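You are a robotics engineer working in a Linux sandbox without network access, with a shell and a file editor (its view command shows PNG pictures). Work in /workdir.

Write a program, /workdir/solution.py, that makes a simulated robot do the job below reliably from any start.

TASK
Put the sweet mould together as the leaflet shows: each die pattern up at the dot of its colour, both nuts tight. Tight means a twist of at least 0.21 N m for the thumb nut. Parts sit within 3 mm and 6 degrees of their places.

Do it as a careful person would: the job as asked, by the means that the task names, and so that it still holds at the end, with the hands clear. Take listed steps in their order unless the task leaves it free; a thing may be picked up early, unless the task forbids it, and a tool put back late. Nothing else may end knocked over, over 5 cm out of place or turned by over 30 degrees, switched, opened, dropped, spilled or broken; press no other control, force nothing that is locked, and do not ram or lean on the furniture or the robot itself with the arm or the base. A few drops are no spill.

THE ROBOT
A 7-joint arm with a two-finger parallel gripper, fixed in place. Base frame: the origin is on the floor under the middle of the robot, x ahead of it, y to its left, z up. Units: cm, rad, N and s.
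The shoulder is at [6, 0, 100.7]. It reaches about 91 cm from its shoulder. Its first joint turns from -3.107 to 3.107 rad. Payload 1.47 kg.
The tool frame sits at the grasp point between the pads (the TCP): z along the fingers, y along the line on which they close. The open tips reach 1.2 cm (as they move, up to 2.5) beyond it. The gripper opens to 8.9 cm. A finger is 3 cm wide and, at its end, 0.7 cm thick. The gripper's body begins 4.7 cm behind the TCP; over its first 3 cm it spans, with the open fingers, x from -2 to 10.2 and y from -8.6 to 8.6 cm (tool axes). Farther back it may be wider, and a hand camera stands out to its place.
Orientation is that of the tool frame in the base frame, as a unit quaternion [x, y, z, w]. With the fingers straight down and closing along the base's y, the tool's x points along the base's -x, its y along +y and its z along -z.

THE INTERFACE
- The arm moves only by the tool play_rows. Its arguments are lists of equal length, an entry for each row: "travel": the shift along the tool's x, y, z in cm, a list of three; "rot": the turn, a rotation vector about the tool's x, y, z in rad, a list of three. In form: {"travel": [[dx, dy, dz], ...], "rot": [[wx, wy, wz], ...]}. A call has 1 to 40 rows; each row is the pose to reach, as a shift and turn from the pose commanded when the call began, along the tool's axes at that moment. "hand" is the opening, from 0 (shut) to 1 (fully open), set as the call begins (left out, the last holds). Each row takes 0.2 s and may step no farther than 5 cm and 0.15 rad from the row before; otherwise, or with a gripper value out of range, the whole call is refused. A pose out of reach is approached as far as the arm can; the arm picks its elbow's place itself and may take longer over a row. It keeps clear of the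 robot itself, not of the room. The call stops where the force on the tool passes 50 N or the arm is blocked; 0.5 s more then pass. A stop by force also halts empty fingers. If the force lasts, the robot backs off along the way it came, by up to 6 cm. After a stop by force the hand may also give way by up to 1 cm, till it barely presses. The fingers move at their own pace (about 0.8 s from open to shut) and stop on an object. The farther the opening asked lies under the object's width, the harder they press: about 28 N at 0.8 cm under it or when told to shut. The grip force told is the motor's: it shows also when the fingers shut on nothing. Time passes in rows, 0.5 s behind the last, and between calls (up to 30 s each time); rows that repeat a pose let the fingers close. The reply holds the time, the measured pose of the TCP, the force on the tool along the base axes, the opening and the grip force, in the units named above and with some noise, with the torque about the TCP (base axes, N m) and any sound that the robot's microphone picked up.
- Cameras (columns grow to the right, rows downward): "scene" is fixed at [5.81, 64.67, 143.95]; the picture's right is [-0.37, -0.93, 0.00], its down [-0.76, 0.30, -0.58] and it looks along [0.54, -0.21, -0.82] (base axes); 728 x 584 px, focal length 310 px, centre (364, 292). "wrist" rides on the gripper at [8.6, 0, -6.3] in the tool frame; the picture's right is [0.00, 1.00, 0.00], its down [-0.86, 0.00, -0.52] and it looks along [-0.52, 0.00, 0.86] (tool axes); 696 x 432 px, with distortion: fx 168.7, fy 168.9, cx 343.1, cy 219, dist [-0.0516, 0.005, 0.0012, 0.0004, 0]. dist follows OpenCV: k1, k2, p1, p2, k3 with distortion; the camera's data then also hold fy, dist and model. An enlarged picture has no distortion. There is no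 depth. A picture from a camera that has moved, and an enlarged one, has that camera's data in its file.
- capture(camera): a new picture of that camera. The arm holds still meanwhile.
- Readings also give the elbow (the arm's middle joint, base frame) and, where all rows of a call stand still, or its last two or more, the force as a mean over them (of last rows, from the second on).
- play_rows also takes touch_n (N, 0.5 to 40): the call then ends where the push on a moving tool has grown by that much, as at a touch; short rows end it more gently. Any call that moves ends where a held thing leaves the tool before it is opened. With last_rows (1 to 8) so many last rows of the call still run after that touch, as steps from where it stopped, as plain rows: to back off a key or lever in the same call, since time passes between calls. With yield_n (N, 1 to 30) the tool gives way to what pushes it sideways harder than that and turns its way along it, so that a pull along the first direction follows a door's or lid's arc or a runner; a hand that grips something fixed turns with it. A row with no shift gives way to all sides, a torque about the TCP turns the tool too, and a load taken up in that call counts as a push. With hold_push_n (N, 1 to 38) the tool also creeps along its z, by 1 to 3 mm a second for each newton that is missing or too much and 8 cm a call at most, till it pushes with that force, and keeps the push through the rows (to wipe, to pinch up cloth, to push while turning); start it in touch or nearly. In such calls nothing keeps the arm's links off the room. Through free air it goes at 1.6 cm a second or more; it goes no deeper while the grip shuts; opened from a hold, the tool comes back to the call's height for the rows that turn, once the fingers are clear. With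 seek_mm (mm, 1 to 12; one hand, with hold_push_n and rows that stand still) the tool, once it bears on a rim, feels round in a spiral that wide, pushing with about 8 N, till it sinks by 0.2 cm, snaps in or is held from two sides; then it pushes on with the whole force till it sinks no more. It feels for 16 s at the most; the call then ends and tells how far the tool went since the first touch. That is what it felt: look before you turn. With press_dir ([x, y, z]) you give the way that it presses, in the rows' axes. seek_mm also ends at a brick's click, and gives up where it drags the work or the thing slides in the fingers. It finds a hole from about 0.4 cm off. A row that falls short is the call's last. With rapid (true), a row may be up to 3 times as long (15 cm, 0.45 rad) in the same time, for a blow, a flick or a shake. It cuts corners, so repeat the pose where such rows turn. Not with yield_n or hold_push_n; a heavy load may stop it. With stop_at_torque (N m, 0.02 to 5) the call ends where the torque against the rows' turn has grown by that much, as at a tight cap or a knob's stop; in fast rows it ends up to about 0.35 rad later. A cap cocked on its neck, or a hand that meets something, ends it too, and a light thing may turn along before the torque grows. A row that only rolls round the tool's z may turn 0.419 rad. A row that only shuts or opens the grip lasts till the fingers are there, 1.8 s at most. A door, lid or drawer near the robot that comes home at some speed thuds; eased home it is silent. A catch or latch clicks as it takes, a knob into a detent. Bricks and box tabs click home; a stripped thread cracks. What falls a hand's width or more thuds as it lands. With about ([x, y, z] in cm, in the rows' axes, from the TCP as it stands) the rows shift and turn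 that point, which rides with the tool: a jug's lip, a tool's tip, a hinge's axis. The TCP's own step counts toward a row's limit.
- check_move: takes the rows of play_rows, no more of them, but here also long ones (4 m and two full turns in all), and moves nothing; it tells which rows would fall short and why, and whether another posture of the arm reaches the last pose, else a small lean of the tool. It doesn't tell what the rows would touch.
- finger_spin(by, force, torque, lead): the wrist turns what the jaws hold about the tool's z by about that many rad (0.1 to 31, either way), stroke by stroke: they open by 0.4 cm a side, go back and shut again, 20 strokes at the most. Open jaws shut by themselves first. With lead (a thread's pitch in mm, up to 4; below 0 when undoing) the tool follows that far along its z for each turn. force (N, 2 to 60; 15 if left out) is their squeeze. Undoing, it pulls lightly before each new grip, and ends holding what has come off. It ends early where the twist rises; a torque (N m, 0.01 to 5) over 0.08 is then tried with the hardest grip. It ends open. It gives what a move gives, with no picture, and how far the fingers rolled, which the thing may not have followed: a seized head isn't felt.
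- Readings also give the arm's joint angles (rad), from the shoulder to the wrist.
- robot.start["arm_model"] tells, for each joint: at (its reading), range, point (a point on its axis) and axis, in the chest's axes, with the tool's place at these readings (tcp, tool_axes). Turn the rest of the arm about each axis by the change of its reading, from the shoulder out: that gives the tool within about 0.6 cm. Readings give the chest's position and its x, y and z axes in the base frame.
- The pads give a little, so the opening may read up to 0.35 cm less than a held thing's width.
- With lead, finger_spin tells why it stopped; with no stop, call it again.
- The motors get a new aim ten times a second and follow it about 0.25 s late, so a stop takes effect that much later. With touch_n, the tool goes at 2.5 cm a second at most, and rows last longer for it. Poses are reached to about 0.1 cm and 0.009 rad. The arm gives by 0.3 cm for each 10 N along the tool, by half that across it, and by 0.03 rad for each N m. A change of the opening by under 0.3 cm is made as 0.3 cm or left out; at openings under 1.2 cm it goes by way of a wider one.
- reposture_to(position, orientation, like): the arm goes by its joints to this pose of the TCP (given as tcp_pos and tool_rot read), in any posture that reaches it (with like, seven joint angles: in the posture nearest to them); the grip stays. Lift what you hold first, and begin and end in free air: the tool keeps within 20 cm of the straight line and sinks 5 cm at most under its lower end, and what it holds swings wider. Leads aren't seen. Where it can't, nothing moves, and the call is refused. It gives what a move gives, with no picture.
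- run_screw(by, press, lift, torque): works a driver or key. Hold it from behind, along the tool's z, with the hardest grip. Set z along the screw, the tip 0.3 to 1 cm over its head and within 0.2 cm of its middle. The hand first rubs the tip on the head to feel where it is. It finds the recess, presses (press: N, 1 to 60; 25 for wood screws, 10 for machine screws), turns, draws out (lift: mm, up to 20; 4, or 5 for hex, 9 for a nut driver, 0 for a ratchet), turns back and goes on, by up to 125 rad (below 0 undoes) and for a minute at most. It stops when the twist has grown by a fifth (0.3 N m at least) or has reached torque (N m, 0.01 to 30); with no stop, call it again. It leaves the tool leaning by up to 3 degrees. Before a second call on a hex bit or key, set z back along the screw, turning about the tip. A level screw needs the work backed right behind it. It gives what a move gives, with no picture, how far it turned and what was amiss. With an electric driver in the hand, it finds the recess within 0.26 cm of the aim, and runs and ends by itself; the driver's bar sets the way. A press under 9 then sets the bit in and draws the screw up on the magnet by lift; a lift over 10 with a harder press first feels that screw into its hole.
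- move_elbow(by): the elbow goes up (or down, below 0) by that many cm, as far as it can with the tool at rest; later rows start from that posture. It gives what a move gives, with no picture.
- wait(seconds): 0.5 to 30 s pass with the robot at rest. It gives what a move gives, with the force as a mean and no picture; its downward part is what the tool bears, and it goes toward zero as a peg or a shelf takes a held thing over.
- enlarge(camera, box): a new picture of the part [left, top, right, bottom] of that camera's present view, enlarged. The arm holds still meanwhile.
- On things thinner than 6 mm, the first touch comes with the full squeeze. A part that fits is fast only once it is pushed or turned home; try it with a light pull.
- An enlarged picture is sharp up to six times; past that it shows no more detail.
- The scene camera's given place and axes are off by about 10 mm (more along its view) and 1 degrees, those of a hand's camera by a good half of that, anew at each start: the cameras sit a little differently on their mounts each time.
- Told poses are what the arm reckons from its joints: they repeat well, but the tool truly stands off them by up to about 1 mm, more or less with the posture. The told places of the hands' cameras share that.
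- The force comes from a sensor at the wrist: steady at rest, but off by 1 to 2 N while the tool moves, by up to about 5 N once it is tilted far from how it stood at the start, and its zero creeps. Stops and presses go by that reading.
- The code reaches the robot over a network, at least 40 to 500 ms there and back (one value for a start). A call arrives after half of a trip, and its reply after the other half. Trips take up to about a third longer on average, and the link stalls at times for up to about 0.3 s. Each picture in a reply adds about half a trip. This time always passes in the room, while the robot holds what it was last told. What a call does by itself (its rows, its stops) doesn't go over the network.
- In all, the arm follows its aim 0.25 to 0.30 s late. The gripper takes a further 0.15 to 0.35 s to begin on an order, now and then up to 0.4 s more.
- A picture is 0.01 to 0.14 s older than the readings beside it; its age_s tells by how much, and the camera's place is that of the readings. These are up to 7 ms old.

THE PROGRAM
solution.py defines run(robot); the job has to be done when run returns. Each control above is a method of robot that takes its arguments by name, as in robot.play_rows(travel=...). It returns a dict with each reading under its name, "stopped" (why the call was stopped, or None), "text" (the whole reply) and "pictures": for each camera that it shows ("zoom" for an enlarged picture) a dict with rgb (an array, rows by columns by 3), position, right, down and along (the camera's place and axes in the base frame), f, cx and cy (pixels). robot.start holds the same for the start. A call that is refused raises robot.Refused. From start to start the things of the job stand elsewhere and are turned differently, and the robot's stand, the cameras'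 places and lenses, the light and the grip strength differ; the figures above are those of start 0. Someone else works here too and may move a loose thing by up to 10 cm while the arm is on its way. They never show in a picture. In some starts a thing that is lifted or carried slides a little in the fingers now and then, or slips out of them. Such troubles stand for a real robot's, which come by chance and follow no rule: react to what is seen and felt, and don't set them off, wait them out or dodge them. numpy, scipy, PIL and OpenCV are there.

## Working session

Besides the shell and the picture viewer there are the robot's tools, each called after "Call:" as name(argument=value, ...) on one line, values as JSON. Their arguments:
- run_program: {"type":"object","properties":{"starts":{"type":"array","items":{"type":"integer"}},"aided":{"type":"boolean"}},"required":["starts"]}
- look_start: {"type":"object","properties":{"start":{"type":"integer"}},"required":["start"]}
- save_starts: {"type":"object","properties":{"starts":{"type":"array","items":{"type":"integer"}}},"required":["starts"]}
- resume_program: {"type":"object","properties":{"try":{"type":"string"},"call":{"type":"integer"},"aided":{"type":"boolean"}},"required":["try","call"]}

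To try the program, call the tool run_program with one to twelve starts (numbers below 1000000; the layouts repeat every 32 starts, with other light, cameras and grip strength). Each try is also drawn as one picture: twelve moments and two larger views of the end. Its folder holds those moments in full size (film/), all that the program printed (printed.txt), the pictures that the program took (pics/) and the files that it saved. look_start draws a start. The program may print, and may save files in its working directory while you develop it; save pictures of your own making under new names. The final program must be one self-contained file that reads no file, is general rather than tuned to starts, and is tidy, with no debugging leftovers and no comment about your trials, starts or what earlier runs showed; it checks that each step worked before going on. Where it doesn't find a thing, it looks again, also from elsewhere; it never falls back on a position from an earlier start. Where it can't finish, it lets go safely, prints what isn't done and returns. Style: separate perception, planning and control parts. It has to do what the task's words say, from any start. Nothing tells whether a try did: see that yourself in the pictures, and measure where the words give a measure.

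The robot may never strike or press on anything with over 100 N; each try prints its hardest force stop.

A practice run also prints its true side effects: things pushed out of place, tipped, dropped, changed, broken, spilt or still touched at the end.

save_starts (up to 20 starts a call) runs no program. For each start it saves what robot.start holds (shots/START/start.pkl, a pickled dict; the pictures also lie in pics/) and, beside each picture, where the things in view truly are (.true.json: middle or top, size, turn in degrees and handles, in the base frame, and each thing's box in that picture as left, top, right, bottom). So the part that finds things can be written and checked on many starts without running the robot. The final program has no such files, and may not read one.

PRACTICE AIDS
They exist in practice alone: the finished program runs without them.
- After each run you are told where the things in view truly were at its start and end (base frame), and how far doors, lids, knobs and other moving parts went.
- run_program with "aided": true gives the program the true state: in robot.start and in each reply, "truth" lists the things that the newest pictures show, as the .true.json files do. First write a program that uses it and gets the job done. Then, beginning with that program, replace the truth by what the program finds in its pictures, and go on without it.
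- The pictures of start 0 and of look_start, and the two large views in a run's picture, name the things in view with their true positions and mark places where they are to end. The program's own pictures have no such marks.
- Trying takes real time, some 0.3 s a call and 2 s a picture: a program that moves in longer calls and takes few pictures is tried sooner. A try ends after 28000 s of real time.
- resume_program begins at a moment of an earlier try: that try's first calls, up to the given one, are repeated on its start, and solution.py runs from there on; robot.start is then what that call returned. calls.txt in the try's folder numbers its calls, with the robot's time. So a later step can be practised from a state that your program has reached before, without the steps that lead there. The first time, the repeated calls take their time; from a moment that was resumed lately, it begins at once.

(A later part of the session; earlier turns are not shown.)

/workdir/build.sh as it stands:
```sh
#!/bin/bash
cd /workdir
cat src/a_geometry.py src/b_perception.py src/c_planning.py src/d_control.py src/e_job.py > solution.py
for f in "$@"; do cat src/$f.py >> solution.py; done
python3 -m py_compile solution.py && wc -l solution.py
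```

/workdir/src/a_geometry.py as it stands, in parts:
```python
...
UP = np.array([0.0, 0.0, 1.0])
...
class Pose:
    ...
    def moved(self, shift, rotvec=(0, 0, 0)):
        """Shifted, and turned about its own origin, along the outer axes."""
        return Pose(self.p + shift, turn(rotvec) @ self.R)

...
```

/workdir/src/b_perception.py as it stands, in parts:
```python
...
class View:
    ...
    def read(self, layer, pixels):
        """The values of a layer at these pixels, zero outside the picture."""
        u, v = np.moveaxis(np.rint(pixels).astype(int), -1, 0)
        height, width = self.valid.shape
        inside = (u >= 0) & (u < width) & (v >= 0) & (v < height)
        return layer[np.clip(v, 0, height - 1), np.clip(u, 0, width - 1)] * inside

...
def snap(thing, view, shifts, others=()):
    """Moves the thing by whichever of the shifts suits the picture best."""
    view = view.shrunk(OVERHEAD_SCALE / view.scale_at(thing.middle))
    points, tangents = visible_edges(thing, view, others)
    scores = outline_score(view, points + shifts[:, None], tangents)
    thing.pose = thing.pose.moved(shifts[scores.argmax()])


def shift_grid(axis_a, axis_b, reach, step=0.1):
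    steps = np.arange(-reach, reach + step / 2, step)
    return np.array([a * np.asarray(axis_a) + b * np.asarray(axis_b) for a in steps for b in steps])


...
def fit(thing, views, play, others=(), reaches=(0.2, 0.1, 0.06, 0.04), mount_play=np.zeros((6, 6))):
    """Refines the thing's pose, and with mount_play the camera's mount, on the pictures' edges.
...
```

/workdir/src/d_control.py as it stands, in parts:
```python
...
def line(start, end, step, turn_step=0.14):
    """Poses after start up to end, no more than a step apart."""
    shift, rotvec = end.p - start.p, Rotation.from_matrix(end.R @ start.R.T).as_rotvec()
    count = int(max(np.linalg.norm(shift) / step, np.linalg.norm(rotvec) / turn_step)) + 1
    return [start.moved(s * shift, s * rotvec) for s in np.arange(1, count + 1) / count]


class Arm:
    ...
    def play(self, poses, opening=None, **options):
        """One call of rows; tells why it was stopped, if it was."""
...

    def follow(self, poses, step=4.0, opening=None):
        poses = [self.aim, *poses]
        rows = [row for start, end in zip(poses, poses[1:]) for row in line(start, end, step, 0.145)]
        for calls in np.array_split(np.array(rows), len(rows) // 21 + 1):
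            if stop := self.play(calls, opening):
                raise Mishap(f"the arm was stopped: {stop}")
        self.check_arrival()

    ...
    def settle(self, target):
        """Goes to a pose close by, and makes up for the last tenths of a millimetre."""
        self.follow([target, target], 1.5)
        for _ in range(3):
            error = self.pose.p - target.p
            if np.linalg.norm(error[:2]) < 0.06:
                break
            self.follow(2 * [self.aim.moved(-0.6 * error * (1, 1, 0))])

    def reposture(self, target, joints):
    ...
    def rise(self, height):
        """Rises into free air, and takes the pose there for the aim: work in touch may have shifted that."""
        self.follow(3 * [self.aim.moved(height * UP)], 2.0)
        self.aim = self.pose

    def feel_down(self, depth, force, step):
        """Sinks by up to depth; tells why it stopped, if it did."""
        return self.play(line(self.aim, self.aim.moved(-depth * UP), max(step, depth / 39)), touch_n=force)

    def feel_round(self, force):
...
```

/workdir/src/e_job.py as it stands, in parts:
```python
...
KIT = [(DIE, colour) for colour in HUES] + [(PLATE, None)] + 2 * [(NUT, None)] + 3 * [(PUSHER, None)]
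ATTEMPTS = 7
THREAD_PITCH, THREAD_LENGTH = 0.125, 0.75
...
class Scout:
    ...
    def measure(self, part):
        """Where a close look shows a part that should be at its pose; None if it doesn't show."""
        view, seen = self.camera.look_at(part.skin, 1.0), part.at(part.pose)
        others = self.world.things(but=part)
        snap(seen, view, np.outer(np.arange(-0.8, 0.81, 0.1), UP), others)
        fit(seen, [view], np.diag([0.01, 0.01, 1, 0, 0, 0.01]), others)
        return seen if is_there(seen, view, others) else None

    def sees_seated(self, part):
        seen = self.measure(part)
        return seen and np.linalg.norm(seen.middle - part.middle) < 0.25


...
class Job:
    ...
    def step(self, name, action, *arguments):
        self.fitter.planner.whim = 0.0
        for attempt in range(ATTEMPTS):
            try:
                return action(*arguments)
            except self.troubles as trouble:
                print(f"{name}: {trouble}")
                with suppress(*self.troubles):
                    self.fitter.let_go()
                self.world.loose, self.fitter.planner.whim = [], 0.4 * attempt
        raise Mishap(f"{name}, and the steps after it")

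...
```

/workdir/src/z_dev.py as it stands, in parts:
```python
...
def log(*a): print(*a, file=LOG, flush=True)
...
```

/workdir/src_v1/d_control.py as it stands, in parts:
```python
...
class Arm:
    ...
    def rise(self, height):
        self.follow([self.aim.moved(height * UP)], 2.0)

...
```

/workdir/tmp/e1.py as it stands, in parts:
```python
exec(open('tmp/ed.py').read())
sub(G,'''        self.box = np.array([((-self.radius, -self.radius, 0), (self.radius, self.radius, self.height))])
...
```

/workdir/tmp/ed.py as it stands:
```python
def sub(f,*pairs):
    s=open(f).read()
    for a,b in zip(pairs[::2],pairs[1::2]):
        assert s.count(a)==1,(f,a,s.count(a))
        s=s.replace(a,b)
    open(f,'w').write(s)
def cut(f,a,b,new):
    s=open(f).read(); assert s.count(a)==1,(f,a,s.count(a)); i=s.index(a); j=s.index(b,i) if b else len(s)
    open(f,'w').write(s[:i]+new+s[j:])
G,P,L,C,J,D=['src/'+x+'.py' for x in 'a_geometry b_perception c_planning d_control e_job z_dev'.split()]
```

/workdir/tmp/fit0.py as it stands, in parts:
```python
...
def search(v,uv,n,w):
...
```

Call:
run_program(starts=[35,46,78,67,39,47,42,33], aided=true)

```text
start 35: the program ran to its end; ended at 1059 s after 677 calls; force stops 0; side effects: none; picture: runs/027_start35/film.png
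truly, at the start (base frame, cm): pink die middle [4.3, 61.2, 75.4], turned 90.0 degrees; green die middle [10.2, 57.4, 75.4], turned -159.0 degrees; yellow die middle [20.7, 73.9, 75.4], turned -4.0 degrees; mould plate middle [16.2, 41.2, 75.5], turned -43.0 degrees; wooden pusher middle [35.2, 58.9, 76.8], turned 28.0 degrees; wooden pusher middle [46.6, 45.5, 76.8], turned 118.0 degrees; wooden pusher middle [45.5, 28.6, 76.8], turned -130.0 degrees; thumb nut middle [30.8, 30.1, 74.9], turned 42.0 degrees; thumb nut middle [33.7, 24.4, 74.9], turned 161.0 degrees; bamboo posy middle [64.1, 4.0, 79.1], turned 10.0 degrees
truly, at the end (base frame, cm): mould plate middle [28.1, 51.5, 78.3], turned -45.0 degrees; wooden pusher middle [24.2, 55.4, 81.1], turned 28.0 degrees; wooden pusher middle [28.1, 51.4, 81.1], turned 130.0 degrees; wooden pusher middle [32.0, 47.5, 81.1], turned -100.0 degrees; thumb nut middle [20.6, 58.8, 80.7], turned 15.0 degrees; thumb nut middle [35.5, 44.0, 80.7], turned 161.0 degrees
putting on thumb nut 1: the arm was stopped: stopped in row 10: the held thing left the tool; the commanded pose is now the measured one
putting on thumb nut 1: the arm was stopped: stopped in row 1: the held thing left the tool; the commanded pose is now the measured one
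putting on thumb nut 1: the arm was stopped: stopped in row 11: the held thing left the tool; the commanded pose is now the measured one
Done: the mould is put together.

start 46: the program ran to its end; ended at 860 s after 579 calls; force stops 0; side effects: none; picture: runs/027_start46/film.png
truly, at the start (base frame, cm): pink die middle [2.6, 63.7, 75.4], turned -52.0 degrees; green die middle [-5.7, 64.1, 75.4], turned -124.0 degrees; yellow die middle [4.9, 69.9, 75.4], turned -19.0 degrees; mould plate middle [19.5, 42.8, 75.5], turned -37.0 degrees; wooden pusher middle [48.1, 55.4, 76.8], turned -132.0 degrees; wooden pusher middle [41.0, 22.5, 76.8], turned 108.0 degrees; wooden pusher middle [50.1, 39.7, 76.8], turned 63.0 degrees; thumb nut middle [38.5, 32.6, 74.9], turned 166.0 degrees; thumb nut middle [46.6, 18.5, 74.9], turned 173.0 degrees
truly, at the end (base frame, cm): yellow die middle [28.4, 51.1, 77.0], turned -49.0 degrees; mould plate middle [24.6, 55.0, 78.3], turned -45.0 degrees; wooden pusher middle [28.4, 51.1, 81.1], turned -58.0 degrees; wooden pusher middle [24.7, 55.0, 81.1], turned 153.0 degrees; wooden pusher middle [20.7, 58.9, 81.1], turned 92.0 degrees; thumb nut middle [17.1, 62.4, 80.7], turned -179.0 degrees; thumb nut middle [32.0, 47.5, 80.7], turned 174.0 degrees; mould leaflet middle [29.2, 74.8, 87.3], turned -49.0 degrees
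Done: the mould is put together.

start 78: the program ran to its end; ended at 947 s after 570 calls; force stops 0; side effects: none; picture: runs/027_start78/film.png
truly, at the start (base frame, cm): pink die middle [2.6, 63.7, 75.4], turned -52.0 degrees; green die middle [-5.7, 64.1, 75.4], turned -124.0 degrees; yellow die middle [4.9, 69.9, 75.4], turned -19.0 degrees; mould plate middle [19.5, 42.8, 75.5], turned -37.0 degrees; wooden pusher middle [48.1, 55.4, 76.8], turned -132.0 degrees; wooden pusher middle [41.0, 22.5, 76.8], turned 108.0 degrees; wooden pusher middle [50.1, 39.7, 76.8], turned 63.0 degrees; thumb nut middle [38.5, 32.6, 74.9], turned 166.0 degrees; thumb nut middle [46.6, 18.5, 74.9], turned 173.0 degrees
truly, at the end (base frame, cm): yellow die middle [28.5, 51.1, 77.0], turned -49.0 degrees; mould plate middle [24.6, 55.0, 78.3], turned -45.0 degrees; wooden pusher middle [28.4, 51.0, 81.1], turned -162.0 degrees; wooden pusher middle [24.6, 55.1, 81.1], turned 138.0 degrees; wooden pusher middle [20.6, 58.9, 81.1], turned 92.0 degrees; thumb nut middle [17.1, 62.4, 80.7], turned 180.0 degrees; thumb nut middle [32.0, 47.5, 80.7], turned 174.0 degrees; mould leaflet middle [29.2, 74.8, 87.3], turned -49.0 degrees
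Done: the mould is put together.

start 67: the program ran to its end; ended at 902 s after 583 calls; force stops 0; side effects: none; picture: runs/027_start67/film.png
truly, at the start (base frame, cm): pink die middle [4.3, 61.2, 75.4], turned 90.0 degrees; green die middle [10.2, 57.4, 75.4], turned -159.0 degrees; yellow die middle [20.7, 73.9, 75.4], turned -4.0 degrees; mould plate middle [16.2, 41.2, 75.5], turned -43.0 degrees; wooden pusher middle [35.2, 58.9, 76.8], turned 28.0 degrees; wooden pusher middle [46.6, 45.5, 76.8], turned 118.0 degrees; wooden pusher middle [45.5, 28.6, 76.8], turned -130.0 degrees; thumb nut middle [30.8, 30.1, 74.9], turned 42.0 degrees; thumb nut middle [33.7, 24.4, 74.9], turned 161.0 degrees
truly, at the end (base frame, cm): mould plate middle [28.1, 51.5, 78.3], turned -45.0 degrees; wooden pusher middle [24.2, 55.4, 81.1], turned 28.0 degrees; wooden pusher middle [28.1, 51.5, 81.1], turned 133.0 degrees; wooden pusher middle [32.0, 47.6, 81.1], turned -100.0 degrees; thumb nut middle [20.6, 58.8, 80.7], turned 57.0 degrees; thumb nut middle [35.5, 44.0, 80.7], turned 163.0 degrees
fitting the yellow die: it isn't where it was
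Done: the mould is put together.

start 39: the program ran to its end; ended at 1243 s after 820 calls; force stops 0; side effects: none; picture: runs/027_start39/film.png
truly, at the start (base frame, cm): pink die middle [12.2, 44.9, 75.4], turned -89.0 degrees; green die middle [26.2, 54.3, 75.4], turned 60.0 degrees; yellow die middle [29.3, 62.7, 75.4], turned -66.0 degrees; mould plate middle [27.9, 30.5, 75.5], turned -41.0 degrees; wooden pusher middle [44.0, 19.6, 76.8], turned 29.0 degrees; wooden pusher middle [73.8, 17.8, 76.8], turned 83.0 degrees; wooden pusher middle [59.8, 23.1, 76.8], turned 78.0 degrees; thumb nut middle [48.9, 11.6, 74.9], turned -114.0 degrees; thumb nut middle [52.6, 19.0, 74.9], turned 60.0 degrees
truly, at the end (base frame, cm): yellow die middle [46.1, 33.4, 77.0], turned -72.0 degrees; mould plate middle [42.2, 37.2, 78.3], turned -45.0 degrees; wooden pusher middle [42.2, 37.3, 81.1], turned 63.0 degrees; wooden pusher middle [46.2, 33.4, 81.1], turned 113.0 degrees; wooden pusher middle [38.2, 41.1, 81.1], turned 118.0 degrees; thumb nut middle [49.6, 29.8, 80.7], turned 177.0 degrees; thumb nut middle [34.8, 44.7, 80.7], turned 105.0 degrees; mould leaflet middle [65.2, 50.8, 87.3], turned -41.0 degrees
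measuring the base: the base can't be measured
measuring the base: the base can't be measured
measuring the base: the base can't be measured
fitting the yellow die: the arm was stopped: stopped in row 5: the held thing left the tool; the commanded pose is now the measured one
putting on thumb nut 2: the arm was stopped: stopped in row 13: the held thing left the tool; the commanded pose is now the measured one
fitting pusher 1: it isn't where it was
fitting pusher 1: it doesn't sit in its place
Done: the mould is put together.

start 47: the program ran to its end; ended at 822 s after 566 calls; force stops 0; side effects: none; picture: runs/027_start47/film.png
truly, at the start (base frame, cm): pink die middle [3.0, 48.5, 75.4], turned -133.0 degrees; green die middle [13.9, 45.2, 75.4], turned -55.0 degrees; yellow die middle [21.7, 53.3, 75.4], turned 108.0 degrees; mould plate middle [32.0, 25.4, 75.5], turned 141.0 degrees; wooden pusher middle [53.5, 2.5, 76.8], turned 133.0 degrees; wooden pusher middle [66.1, 19.0, 76.8], turned -128.0 degrees; wooden pusher middle [65.1, 26.3, 76.8], turned -39.0 degrees; thumb nut middle [47.4, 14.4, 74.9], turned 30.0 degrees; thumb nut middle [57.7, 17.5, 74.9], turned 31.0 degrees; mould leaflet middle [48.1, 51.9, 87.3], turned -34.0 degrees
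truly, at the end (base frame, cm): mould plate middle [35.2, 37.3, 78.3], turned 135.0 degrees; wooden pusher middle [39.1, 33.4, 81.1], turned 179.0 degrees; wooden pusher middle [35.2, 37.3, 81.1], turned -98.0 degrees; wooden pusher middle [31.3, 41.0, 81.1], turned 1.0 degrees; thumb nut middle [27.7, 44.7, 80.7], turned 60.0 degrees; thumb nut middle [42.6, 29.8, 80.7], turned 48.0 degrees; mould leaflet middle [48.1, 51.9, 87.3], turned -34.0 degrees
Done: the mould is put together.

start 42: the program ran to its end; ended at 956 s after 551 calls; force stops 0; side effects: none; picture: runs/027_start42/film.png
truly, at the start (base frame, cm): pink die middle [12.0, 65.9, 75.4], turned 109.0 degrees; green die middle [13.4, 56.5, 75.4], turned 158.0 degrees; yellow die middle [24.2, 64.6, 75.4], turned -88.0 degrees; mould plate middle [29.2, 32.6, 75.5], turned -47.0 degrees; wooden pusher middle [50.6, 25.9, 76.8], turned 177.0 degrees; wooden pusher middle [51.9, 41.3, 76.8], turned 92.0 degrees; wooden pusher middle [59.4, 14.7, 76.8], turned -42.0 degrees; thumb nut middle [40.9, 16.0, 74.9], turned 5.0 degrees; thumb nut middle [57.0, 6.3, 74.9], turned 17.0 degrees
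truly, at the end (base frame, cm): mould plate middle [35.1, 44.3, 78.3], turned -45.0 degrees; wooden pusher middle [35.1, 44.3, 81.1], turned -153.0 degrees; wooden pusher middle [31.3, 48.2, 81.1], turned 107.0 degrees; wooden pusher middle [39.1, 40.4, 81.1], turned 5.0 degrees; thumb nut middle [27.7, 51.8, 80.7], turned 35.0 degrees; thumb nut middle [42.6, 36.9, 80.7], turned 33.0 degrees
fitting pusher 3: it isn't where it was
Done: the mould is put together.

start 33: the program ran to its end; ended at 968 s after 538 calls; force stops 0; side effects: none; picture: runs/027_start33/film.png
truly, at the start (base frame, cm): pink die middle [3.6, 56.7, 75.4], turned 26.0 degrees; green die middle [17.8, 47.9, 75.4], turned 139.0 degrees; yellow die middle [19.1, 56.8, 75.4], turned -150.0 degrees; mould plate middle [29.9, 31.6, 75.5], turned -49.0 degrees; wooden pusher middle [43.0, 49.0, 76.8], turned 16.0 degrees; wooden pusher middle [60.2, 27.7, 76.8], turned 120.0 degrees; wooden pusher middle [49.8, 11.8, 76.8], turned 123.0 degrees; thumb nut middle [41.5, 19.5, 74.9], turned -1.0 degrees; thumb nut middle [55.0, 30.8, 74.9], turned 52.0 degrees; mould leaflet middle [57.9, 59.8, 87.3], turned -45.0 degrees
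truly, at the end (base frame, cm): mould plate middle [38.7, 40.8, 78.3], turned -45.0 degrees; wooden pusher middle [34.9, 44.7, 81.1], turned 15.0 degrees; wooden pusher middle [38.7, 40.9, 81.1], turned 135.0 degrees; wooden pusher middle [42.6, 37.0, 81.1], turned 152.0 degrees; thumb nut middle [46.1, 33.4, 80.7], turned 0.0 degrees; thumb nut middle [31.3, 48.2, 80.7], turned 39.0 degrees; mould leaflet middle [57.9, 59.8, 87.3], turned -45.0 degrees
Done: the mould is put together.
```

```bash
cd /workdir; grep -h "UNWIND\|SHORT" runs/027*/log.txt | cut -c1-220; grep -n "calibrate\|measure_base" runs/027_start39/log.txt | cut -c1-150; grep -n "doesn't sit" -B12 runs/027_start39/log.txt | cut -c1-190
```

```text
UNWIND [ 44.506  21.25  111.997] [1.693, -0.267, -1.019, 1.731, -0.227, 1.55, -1.4] -> [0.517, -0.12, -0.014, 1.735, -0.005, 1.524, -1.59] None
UNWIND [ 29.837  37.081 111.975] [-0.124, -0.25, 0.967, 1.74, 0.209, 1.532, 1.604] -> [0.855, -0.119, 0.037, 1.735, 0.005, 1.525, -0.007] None
UNWIND [ 48.423  11.586 111.957] [1.339, -0.225, -0.939, 1.733, -0.18, 1.541, -1.412] -> [0.267, -0.115, -0.002, 1.73, -0.003, 1.531, -1.567] None
UNWIND [ 12.002  43.594 111.897] [-0.148, 0.457, 2.002, 1.719, -0.557, 1.663, -1.278] -> [1.391, -0.117, 0.04, 1.73, 0.003, 1.525, -1.707] None
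UNWIND [ 29.705  37.104 111.757] [2.307, -0.312, -1.098, 1.728, -0.274, 1.56, 1.777] -> [0.99, -0.115, 0.009, 1.735, 0.002, 1.522, 1.548] None
UNWIND [ 33.376  34.381 111.711] [2.112, -0.117, -0.958, 1.698, -0.421, 1.641, -1.192] -> [0.892, -0.117, 0.003, 1.737, 0.0, 1.522, -1.461] None
UNWIND [ 47.28   15.346 111.949] [-1.728, 1.016, 2.129, 2.302, -0.194, 0.841, -0.819] -> [0.316, -0.113, 0.037, 1.728, 0.002, 1.531, -0.96] None
UNWIND [ 48.411  11.611 111.866] [-0.775, -0.234, 0.829, 1.772, 0.325, 1.524, 1.597] -> [0.213, -0.117, 0.049, 1.731, 0.005, 1.524, 1.833] None
UNWIND [ 26.111  39.256 111.978] [0.267, -0.681, 0.614, 2.271, 0.606, 0.969, -0.457] -> [1.089, -0.12, 0.007, 1.735, 0.003, 1.524, -0.002] None
UNWIND [ 45.879  18.505 112.131] [1.225, -0.168, -0.709, 1.735, -0.112, 1.532, -1.051] -> [0.442, -0.115, -0.01, 1.73, -0.002, 1.531, -1.145] None
UNWIND [ 33.865  34.03  112.061] [-0.895, 0.349, 2.023, 1.717, -0.312, 1.581, -1.208] -> [0.859, -0.119, 0.024, 1.731, 0.003, 1.529, -0.002] None
UNWIND [ 46.213  18.391 111.753] [1.361, -0.168, -0.841, 1.723, -0.126, 1.531, -1.567] -> [0.442, -0.115, -0.014, 1.731, 0.0, 1.524, -1.669] None
UNWIND [  3.428  43.919 111.941] [0.682, -0.183, 0.845, 1.73, 0.136, 1.536, 1.773] -> [1.578, -0.12, 0.051, 1.737, 0.005, 1.52, 1.89] None
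UNWIND [ 37.725  30.433 111.95 ] [2.232, -0.443, -1.15, 1.717, -0.394, 1.607, -1.354] -> [0.78, -0.117, -0.009, 1.731, 0.002, 1.527, -1.688] None
UNWIND [ 49.787   2.237 112.049] [1.19, -0.248, -0.981, 1.731, -0.208, 1.55, -1.342] -> [0.058, -0.117, -0.005, 1.733, -0.003, 1.525, -1.52] None
UNWIND [ 37.095  31.258 111.935] [1.688, -0.162, -0.813, 1.717, -0.113, 1.539, -0.951] -> [0.813, -0.115, -0.021, 1.73, -0.005, 1.525, -1.035] None
5:measure_base t 3.8
8:  see d001_measure_base_base.jpg OK 0.80 [42.228 37.618 75.183] lean 0.000 
19:  see d002_calibrate_base.jpg OK 0.92 [42.21  37.395 75.395] lean 0.000 
20:  see d003_calibrate_base.jpg OK 0.89 [42.21  37.395 75.395] lean 0.000 
21:  see d004_calibrate_base.jpg NO 0.58 [42.21  37.395 75.395] lean 0.000 
22:  see d005_calibrate_base.jpg OK 0.94 [42.21  37.395 75.395] lean 0.000 
23:  see d006_calibrate_base.jpg OK 0.90 [42.21  37.395 75.395] lean 0.000 
24:  see d007_calibrate_base.jpg OK 0.85 [42.21  37.395 75.395] lean 0.000 
25:measure_base MISHAP the base can't be measured
27:measure_base t 24.2
30:  see d008_measure_base_base.jpg OK 0.82 [42.178 37.62  75.395] lean 0.000 
44:  see d009_calibrate_base.jpg OK 0.90 [42.225 37.369 75.344] lean 0.000 
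45:  see d010_calibrate_base.jpg OK 0.86 [42.225 37.369 75.344] lean 0.000 
46:  see d011_calibrate_base.jpg NO 0.63 [42.225 37.369 75.344] lean 0.000 
47:  see d012_calibrate_base.jpg OK 0.94 [42.225 37.369 75.344] lean 0.000 
48:  see d013_calibrate_base.jpg OK 0.90 [42.225 37.369 75.344] lean 0.000 
49:  see d014_calibrate_base.jpg NO 0.60 [42.225 37.369 75.344] lean 0.000 
50:measure_base MISHAP the base can't be measured
52:measure_base t 54.6
55:  see d015_measure_base_base.jpg OK 0.82 [42.193 37.609 75.344] lean 0.000 
66:  see d016_calibrate_base.jpg OK 0.91 [42.204 37.344 75.363] lean 0.000 
67:  see d017_calibrate_base.jpg OK 0.87 [42.204 37.344 75.363] lean 0.000 
68:  see d018_calibrate_base.jpg NO 0.64 [42.204 37.344 75.363] lean 0.000 
69:  see d019_calibrate_base.jpg OK 0.93 [42.204 37.344 75.363] lean 0.000 
70:  see d020_calibrate_base.jpg OK 0.80 [42.204 37.344 75.363] lean 0.000 
71:  see d021_calibrate_base.jpg OK 0.85 [42.204 37.344 75.363] lean 0.000 
72:measure_base MISHAP the base can't be measured
74:measure_base t 76.5
77:  see d022_measure_base_base.jpg OK 0.83 [42.157 37.663 75.363] lean 0.000 
91:  see d023_calibrate_base.jpg OK 0.89 [42.255 37.325 75.341] lean 0.000 
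92:  see d024_calibrate_base.jpg OK 0.84 [42.255 37.325 75.341] lean 0.000 
93:  see d025_calibrate_base.jpg OK 0.87 [42.255 37.325 75.341] lean 0.000 
94:  see d026_calibrate_base.jpg OK 0.85 [42.255 37.325 75.341] lean 0.000 
95:  see d027_calibrate_base.jpg OK 0.89 [42.255 37.325 75.341] lean 0.000 
96:  see d028_calibrate_base.jpg OK 0.84 [42.255 37.325 75.341] lean 0.000 
97:  measure_base cpu 3.1 (('pink', 'green', 'yellow'), array([42.255, 37.325, 73.941]), np.float64(-0.7848583550384705), array([-0.128,  0.25 , -0.03
576-set_down t 1058.2
577-line_up t 1058.2
578-  see d087_inhand.jpg OK 0.67 [38.336 41.158 85.738] lean 0.007 truth-err [-0.06  0.06  0.04] tilt 0
579-  inhand change [ 0.037  0.004 -0.055] [-0.001 -0.002  0.   ]
580-  settle 0.12 0.06 0.02
581-  see d088_inhand.jpg OK 0.67 [38.287 41.236 82.876] lean 0.008 truth-err [-0.01  0.04 -0.02] tilt 0
582-  inhand change [ 0.01   0.001 -0.008] [-0.001 -0.001  0.   ]
583-  line_up cpu 0.5 (array([-0.003, -0.021,  5.808]), array([-0.06 ,  0.038,  1.785]))
584-  play ['play', 'feel_down'] t 1064.4 [38.347 41.257 85.285] F [-0.1, -0.4, 0.4] Tz 0.01 w 2.35 g 20.8 q7 -1.292 stopped in row 9: the force on the tool changed by as much as was aske []
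585-  play ['play', 'feel_round'] t 1082.2 [38.177 41.177 83.995] F [-0.4, -1.7, 9.2] Tz 0.01 w 2.33 g 21.3 q7 -1.285  []
586-  play ['play', 'set_opening'] t 1083.8 [38.167 41.177 84.015] F [0.1, -0.3, 0.5] Tz 0.01 w 3.79 g 0.1 q7 -1.286  []
587-  see d089_measure_pusher.jpg NO 0.25 [38.346 41.191 81.042] lean 0.000 truth-err [ 0.15  0.09 -0.06] tilt 0
588:install MISHAP it doesn't sit in its place
```

```bash
cd /workdir; python3 - <<'E'
import re,glob,collections
st=collections.Counter()
for f in sorted(glob.glob('runs/02[0-35-7]*/log.txt')):
    kind=None; ev=[]
    for l in open(f):
        if l.startswith('pick t'): kind=l.split()[3].split('[')[0]; st[kind,'n']+=1
        if 'inhand change' in l:
            v=[float(x) for x in re.search(r'\[(.*?)\]',l).group(1).split()]
            if abs(v[2])>0.15 or abs(v[0])>.2: ev.append('%s x%.2f z%.2f'%(kind,v[0],v[2])); st[kind,'slide']+=1
        if 'left the tool' in l and 'MISHAP' in l: ev.append(kind+' LOST'); st[kind,'lost']+=1
    if ev: print(f.split('/')[1], ev)
print(sorted(st.items()))
E
```

```text
020_start11 ['die x-0.00 z1.02', 'thumb LOST', 'thumb LOST', 'thumb LOST', 'thumb LOST', 'pusher LOST']
021_start39 ['thumb LOST', 'thumb LOST', 'thumb LOST']
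025_start32 ['die LOST', 'thumb LOST', 'thumb LOST']
025_start35 ['die LOST']
025_start38 ['thumb LOST']
026_start32 ['die LOST', 'thumb LOST', 'thumb LOST', 'thumb LOST', 'thumb LOST', 'thumb LOST']
026_start35 ['thumb LOST', 'thumb LOST']
027_start35 ['plate x0.02 z0.68', 'thumb LOST', 'thumb LOST', 'thumb LOST', 'thumb x0.02 z0.25']
027_start39 ['die LOST', 'die x0.05 z0.22', 'plate x0.01 z0.28', 'thumb LOST']
027_start47 ['pusher x-0.15 z1.04']
[(('die', 'lost'), 4), (('die', 'n'), 110), (('die', 'slide'), 2), (('plate', 'n'), 30), (('plate', 'slide'), 2), (('pusher', 'lost'), 1), (('pusher', 'n'), 66), (('pusher', 'slide'), 1), (('thumb', 'lost'), 21), (('thumb', 'n'), 72), (('thumb', 'slide'), 1)]
```

```bash
cd /workdir; cat tmp/mt.py; R=runs/027_start39; python3 - <<'E'
import cv2,numpy as np
R='runs/027_start39/'
ims=[cv2.imread(R+n) for n in ('d004_calibrate_base.jpg','d014_calibrate_base.jpg','d025_calibrate_base.jpg','d089_measure_pusher.jpg')]
ims=[cv2.resize(i,(700,int(i.shape[0]*700/i.shape[1]))) for i in ims]
h=max(i.shape[0] for i in ims); ims=[np.pad(i,((0,h-i.shape[0]),(0,0),(0,0))) for i in ims]
cv2.imwrite('tmp/m.jpg',np.vstack([np.hstack(ims[:2]),np.hstack(ims[2:])]))
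E
grep -l "\-1.728, 1.016" runs/027*/log.txt; for d in runs/027*; do awk -v d=$d '{for(i=1;i<=NF;i++) if($i=="q1-az") v=$(i+1)+0; if (v>1.3||v<-1.3) print d, $0}' $d/joints.txt | cut -c1-185; done | head -20
```

```text
import sys,cv2,numpy as np
# usage: mt.py out cols scale files...
out,cols,sc=sys.argv[1],int(sys.argv[2]),float(sys.argv[3])
ims=[]
for f in sys.argv[4:]:
    im=cv2.imread(f); im=cv2.resize(im,None,fx=sc,fy=sc,interpolation=cv2.INTER_AREA)
    cv2.putText(im,f.split('/')[-1][:-4],(5,15),0,0.5,(0,0,255),1); ims.append(im)
h=max(i.shape[0] for i in ims); w=max(i.shape[1] for i in ims)
rows=(len(ims)+cols-1)//cols
M=np.zeros((rows*h,cols*w,3),np.uint8)
for k,i in enumerate(ims): M[k//cols*h:k//cols*h+i.shape[0],k%cols*w:k%cols*w+i.shape[1]]=i
cv2.imwrite(out,M)
runs/027_start39/log.txt
runs/027_start33  541.4 go_over/pick               az  0.50 r 40.6 z  85.1 tw  1.59 lean 0.00 | q1-az  1.31 q2 -0.13 q3 -1.32 q4  2.44 q5 -0.18 q6  0.74 q7 -1.46 elbow [11.51, -1.19, 12
runs/027_start35  405.0 unwind/go_over             az  1.43 r 44.0 z 111.9 tw  1.71 lean 0.15 | q1-az -1.58 q2  0.46 q3  2.00 q4  1.72 q5 -0.56 q6  1.66 q7 -1.28 elbow [17.58, 3.09, 127
runs/027_start39  666.6 go_over/turn_up            az  0.36 r 51.6 z  86.4 tw  0.95 lean 0.90 | q1-az -1.59 q2  1.03 q3  1.35 q4  2.37 q5 -0.35 q6  0.30 q7 -1.14 elbow [19.3, -22.6, 114
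runs/027_start39  669.6 unwind/go_over             az  0.36 r 44.0 z 111.9 tw  0.95 lean 0.90 | q1-az -2.08 q2  1.02 q3  2.13 q4  2.30 q5 -0.19 q6  0.84 q7 -0.82 elbow [6.7, -23.79, 118
runs/027_start42  951.1 unwind/go_over             az  0.88 r 44.0 z 112.1 tw  1.47 lean 0.00 | q1-az -1.78 q2  0.35 q3  2.02 q4  1.72 q5 -0.31 q6  1.58 q7 -1.21 elbow [14.6, -3.19, 128
runs/027_start47  181.8 go_over/pick               az  0.77 r 36.5 z  84.6 tw  1.69 lean 0.01 | q1-az  1.32 q2 -0.57 q3 -1.32 q4  2.54 q5 -0.73 q6  0.90 q7 -1.15 elbow [17.81, -10.3, 12
runs/027_start47  185.0 unwind/go_over             az  0.76 r 44.0 z 111.9 tw  1.69 lean 0.01 | q1-az  1.47 q2 -0.44 q3 -1.15 q4  1.72 q5 -0.39 q6  1.61 q7 -1.35 elbow [16.3, -5.39, 128
```

View /workdir/tmp/m.jpg

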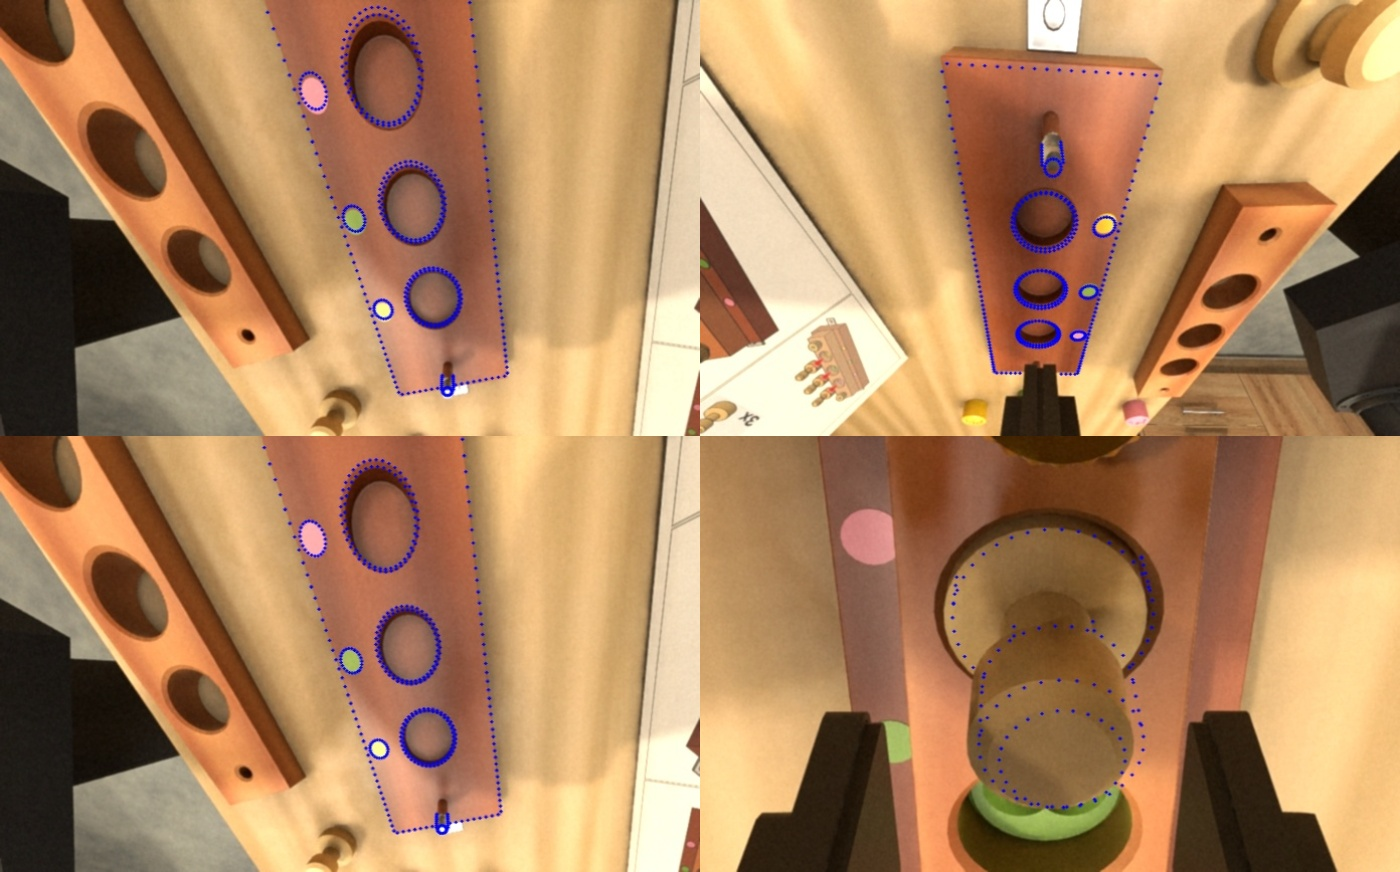

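```bash
cd /workdir; grep -h "go_over" runs/027_start39/joints.txt | head -14 | cut -c1-80; grep "r 36\|r 35" runs/027_start39/joints.txt | cut -c1-80 | head; sed -n 1,24p runs/027_start39/calls.txt | tr '\n' ';'; echo; for r in 026_start32 027_start35 020_start11; do echo $r; grep -n "left the tool" -B6 runs/$r/log.txt | grep -v MISHAP | grep "set_opening\|route cpu\|left the" | cut -c1-170; done
```

```text
   3.8 go_over/look_down          az  1.55 r 45.0 z 104.1 tw -0.00 lean 0.54 | q
   8.5 go_over/look_down          az  0.80 r 45.1 z 103.8 tw  0.00 lean 0.54 | q
  14.1 go_over/measure_base       az  0.90 r 52.6 z  89.2 tw  1.46 lean 0.35 | q
  16.0 go_over/measure_base       az  0.61 r 53.1 z  90.6 tw  1.55 lean 0.01 | q
  18.8 go_over/measure_base       az  0.80 r 52.2 z  89.2 tw -0.00 lean 0.00 | q
  21.5 go_over/measure_base       az  1.00 r 53.5 z  90.7 tw -1.55 lean 0.00 | q
  24.2 go_over/measure_base       az  0.71 r 52.5 z  88.7 tw -1.46 lean 0.35 | q
  27.5 go_over/look_down          az  0.71 r 52.5 z  89.5 tw -1.46 lean 0.35 | q
  31.7 go_over/look_down          az  0.80 r 45.0 z 103.8 tw  0.00 lean 0.54 | q
  37.8 go_over/measure_base       az  0.90 r 52.6 z  89.4 tw  1.46 lean 0.35 | q
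  39.7 go_over/measure_base       az  0.61 r 53.1 z  90.8 tw  1.55 lean 0.01 | q
  42.4 go_over/measure_base       az  0.80 r 52.3 z  89.5 tw  0.00 lean 0.00 | q
  45.1 go_over/measure_base       az  1.00 r 53.5 z  90.8 tw -1.55 lean 0.01 | q
  48.0 unwind/go_over             az  1.00 r 44.0 z 111.8 tw -1.55 lean 0.00 | q
 112.8 go_over/look_down          az  0.80 r 36.0 z 103.9 tw  0.00 lean 0.54 | q
 167.3 go_over/look_down          az  0.80 r 36.0 z 103.9 tw -0.00 lean 0.54 | q
 206.1 go_over/look_down          az  0.80 r 36.0 z 103.9 tw  0.00 lean 0.54 | q
 234.6 go_over/look_down          az  0.80 r 36.0 z 103.9 tw -0.01 lean 0.54 | q
 296.5 go_over/look_down          az  0.80 r 36.0 z 104.0 tw -0.00 lean 0.54 | q
 347.2 go_over/look_down          az  0.80 r 36.0 z 104.0 tw -0.00 lean 0.54 | q
 592.4 go_over/look_down          az  0.80 r 36.0 z 103.9 tw -0.00 lean 0.55 | q
 625.8 go_over/look_down          az  0.80 r 36.0 z 104.0 tw  0.00 lean 0.54 | q
 710.9 go_over/look_down          az  0.80 r 36.0 z 103.8 tw  0.00 lean 0.54 | q
 978.3 go_over/look_down          az  0.80 r 35.9 z 103.9 tw -0.00 lean 0.54 | q
1 3.8 s play_rows;2 3.9 s enlarge;3 4.0 s enlarge;4 4.0 s enlarge;5 4.1 s enlarge;6 8.5 s play_rows;7 8.5 s enlarge;8 8.6 s enlarge;9 8.7 s enlarge;10 8.8 s enlarge;11 9.9 s enlarge;12 14.1 s play_rows;13 14.2 s enlarge;14 16.0 s play_rows;15 16.1 s enlarge;16 18.8 s play_rows;17 18.8 s enlarge;18 21.5 s play_rows;19 21.5 s enlarge;20 24.2 s play_rows;21 24.2 s enlarge;22 27.5 s play_rows;23 31.7 s play_rows;24 31.8 s enlarge;
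026_start32
108-  play ['play', 'set_opening'] t 161.8 [16.377 65.038 77.919] F [0.0, 0.6, 0.3] Tz 0.0 w 3.57 g 27.4 q7 1.454  []
112-  route cpu 3.7 n 25 top 5.7 bow 6.6
113:  play ['play', 'follow'] t 170.1 [28.107 51.548 79.229] F [-0.1, 1.1, 0.3] Tz 0.0 w 0.0 g 17.1 q7 1.4 stopped in row 13: the held thing left the tool; the commanded 
268-  play ['play', 'set_opening'] t 402.3 [50.598 36.137 76.934] F [0.4, 0.8, 0.6] Tz -0.01 w 2.92 g 27.6 q7 -1.152  []
272-  route cpu 4.7 n 26 top 8.7 bow 9.3
273:  play ['play', 'follow'] t 410.8 [40.998 37.687 80.544] F [0.4, 0.4, 0.4] Tz -0.02 w 0.0 g 15.3 q7 -1.155 stopped in row 9: the held thing left the tool; the command
299-  route cpu 0.2 None
302-  play ['play', 'set_opening'] t 473.4 [39.273 36.257 77.102] F [1.4, -0.3, 0.7] Tz -0.08 w 2.96 g 27.5 q7 2.606  []
304-  route cpu 8.5 n 62 top 3.5 bow 0.1
305:  play ['play', 'follow'] t 494.7 [34.903 37.427 80.312] F [0.5, 0.0, 0.2] Tz -0.02 w 0.0 g 21.1 q7 -0.07 stopped in row 6: the held thing left the tool; the commande
463-  play ['play', 'set_opening'] t 888.9 [54.983 26.689 76.959] F [0.2, 0.7, 0.1] Tz 0.01 w 3.0 g 27.5 q7 -1.595  []
467-  route cpu 4.1 n 14 top 8.7 bow 0.7
468:  play ['play', 'follow'] t 896.9 [52.033 36.639 80.949] F [0.6, 0.5, 0.8] Tz 0.0 w 0.0 g 22.8 q7 -1.536 stopped in row 9: the held thing left the tool; the commanded
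499-  play ['play', 'set_opening'] t 949.1 [52.318 34.756 76.991] F [0.0, 0.6, 0.2] Tz -0.01 w 2.96 g 27.6 q7 -0.119  []
503-  route cpu 5.9 n 15 top 8.7 bow 6.9
504:  play ['play', 'follow'] t 958.6 [57.678 40.376 80.021] F [-0.1, 1.0, -0.1] Tz -0.01 w 0.0 g 22.3 q7 -0.738 stopped in row 8: the held thing left the tool; the comma
027_start35
203-  play ['play', 'set_opening'] t 306.5 [30.892 30.007 76.962] F [-0.3, -0.4, 0.6] Tz 0.0 w 2.99 g 27.9 q7 -1.023  []
207-  route cpu 4.3 n 26 top 8.7 bow 6.9
208:  play ['play', 'follow'] t 314.6 [21.952 40.087 78.272] F [0.1, 0.4, 0.5] Tz 0.0 w 0.0 g 22.8 q7 -0.897 stopped in row 10: the held thing left the tool; the commande
239-  play ['play', 'set_opening'] t 366.9 [24.791 36.447 76.862] F [0.0, -0.2, 0.2] Tz 0.0 w 2.99 g 28.4 q7 -0.955  []
243-  route cpu 4.1 n 21 top 8.7 bow 6.7
244:  play ['play', 'follow'] t 376.2 [14.911 51.027 79.462] F [-0.2, -0.4, 0.0] Tz -0.01 w 0.0 g 21.9 q7 -0.74 stopped in row 1: the held thing left the tool; the comman
278-  play ['play', 'set_opening'] t 439.3 [14.913 50.507 76.901] F [0.3, -0.1, 0.4] Tz -0.02 w 2.99 g 27.6 q7 -0.955  []
282-  route cpu 3.5 n 18 top 8.7 bow 9.3
283:  play ['play', 'follow'] t 447.2 [13.05  61.854 78.13 ] F [0.2, -0.1, -0.1] Tz 0.0 w 0.0 g 22.6 q7 -0.89 stopped in row 11: the held thing left the tool; the command
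020_start11
520-  route cpu 0.2 None
523-  play ['set_opening', 'grip'] t 970.4 [17.357 38.299 76.593] F [1.2, 0.3, -0.8] Tz -0.01 w 2.96 g 27.6 q7 1.054  []
525-  route cpu 0.0 n 4 top 1.3 bow 0.5
526:  play ['follow', 'follow'] t 973.0 [20.227 38.099 78.073] F [1.4, 0.1, -0.4] Tz 0.0 w 0.0 g 22.5 q7 0.787 stopped in row 3: the held thing left the tool; the command
817-  route cpu 0.1 None
820-  play ['set_opening', 'grip'] t 1603.5 [19.836 37.729 76.657] F [1.5, 0.4, -0.1] Tz 0.0 w 2.96 g 27.9 q7 -0.892  []
822-  route cpu 0.0 n 3 top 1.6 bow 0.0
823:  play ['follow', 'follow'] t 1605.0 [19.856 37.749 78.307] F [1.6, 0.5, -0.3] Tz -0.01 w 0.0 g 21.8 q7 -0.955 stopped in row 1: the held thing left the tool; the com
1277-  play ['set_opening', 'grip'] t 2524.8 [47.023 35.331 79.716] F [1.3, 0.0, -0.7] Tz -0.01 w 2.36 g 27.7 q7 -1.532  []
1281-  route cpu 1.9 n 20 top 11.2 bow 9.3
1282:  play ['follow', 'follow'] t 2530.1 [46.593 41.101 83.886] F [1.5, 0.1, -1.0] Tz -0.02 w 0.0 g 23.1 q7 -1.48 stopped in row 5: the held thing left the tool; the com
```

```bash
cd /workdir; python3 - <<'E'
exec(open('tmp/ed.py').read())
sub(C,'''    def follow(self, poses, step=4.0, opening=None):
        poses = [self.aim, *poses]
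        rows = [row for start, end in zip(poses, poses[1:]) for row in line(start, end, step, 0.145)]
''','''    def follow(self, poses, step=4.0, opening=None):
        """Goes through the poses and comes to rest, so that a picture can be taken."""
        poses = [self.aim, *poses]
        rows = [row for start, end in zip(poses, poses[1:]) for row in line(start, end, step, 0.145)] + 3 * poses[-1:]
''','''        self.follow([target, target], 1.5)
''','''        self.follow([target], 1.5)
''','''            self.follow(2 * [self.aim.moved(-0.6 * error * (1, 1, 0))])
''','''            self.follow([self.aim.moved(-0.6 * error * (1, 1, 0))])
''','''self.follow(3 * [self.aim.moved(height * UP)], 2.0)''','''self.follow([self.aim.moved(height * UP)], 2.0)''',
'''        return self.play(line(self.aim, self.aim.moved(-depth * UP), max(step, depth / 39)), touch_n=force)
''','''        rows = line(self.aim, self.aim.moved(-depth * UP), max(step, depth / 38))
        return self.play(rows + rows[-1:], touch_n=force)
''')
sub(J,'''        snap(seen, view, np.outer(np.arange(-0.8, 0.81, 0.1), UP), others)
        fit(seen, [view], np.diag([0.01, 0.01, 1, 0, 0, 0.01]), others)
''','''        across = view.tool.R[:, 1]
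        snap(seen, view, shift_grid(0.25 * across, UP, 0.8), others)
        fit(seen, [view], np.diag([0.01, 0.01, 1, 0, 0, 0.01]) + np.pad(0.1 * np.outer(across, across), (0, 3)), others)
''','''np.linalg.norm(seen.middle - part.middle) < 0.25''','''np.linalg.norm(seen.middle - part.middle) < 0.3''',
'ATTEMPTS = 7','ATTEMPTS = 12','= [], 0.4 * attempt','= [], min(2.0, 0.3 * attempt)')
E
./build.sh z_dev; grep -n "truth-err" runs/027*/log.txt | grep "measure_" | python3 -c "
import sys,re,collections
import numpy as np
d=collections.defaultdict(list)
for l in sys.stdin:
    m=re.search(r'truth-err \[(.*?)\]',l); 
    if m: d[l.split('/')[1]].append([float(x) for x in m.group(1).split()])
for k,v in d.items(): v=np.array(v); print(k,np.median(v,0),abs(v).max(0))
"
```

```text
1821 solution.py
027_start33 [-0.01  0.07 -0.04] [0.07 0.1  0.08]
027_start35 [ 0.14 -0.11 -0.06] [0.22 0.17 0.08]
027_start39 [0.025 0.07  0.025] [0.16 0.14 0.19]
027_start42 [0.05 0.13 0.09] [0.08 0.14 0.13]
027_start46 [-0.18 -0.05 -0.1 ] [0.31 0.07 0.12]
027_start47 [ 0.08 -0.01  0.05] [0.15 0.07 0.08]
027_start67 [-0.03  0.07  0.01] [0.07 0.12 0.06]
027_start78 [-0.22 -0.07 -0.04] [0.25 0.14 0.1 ]
```

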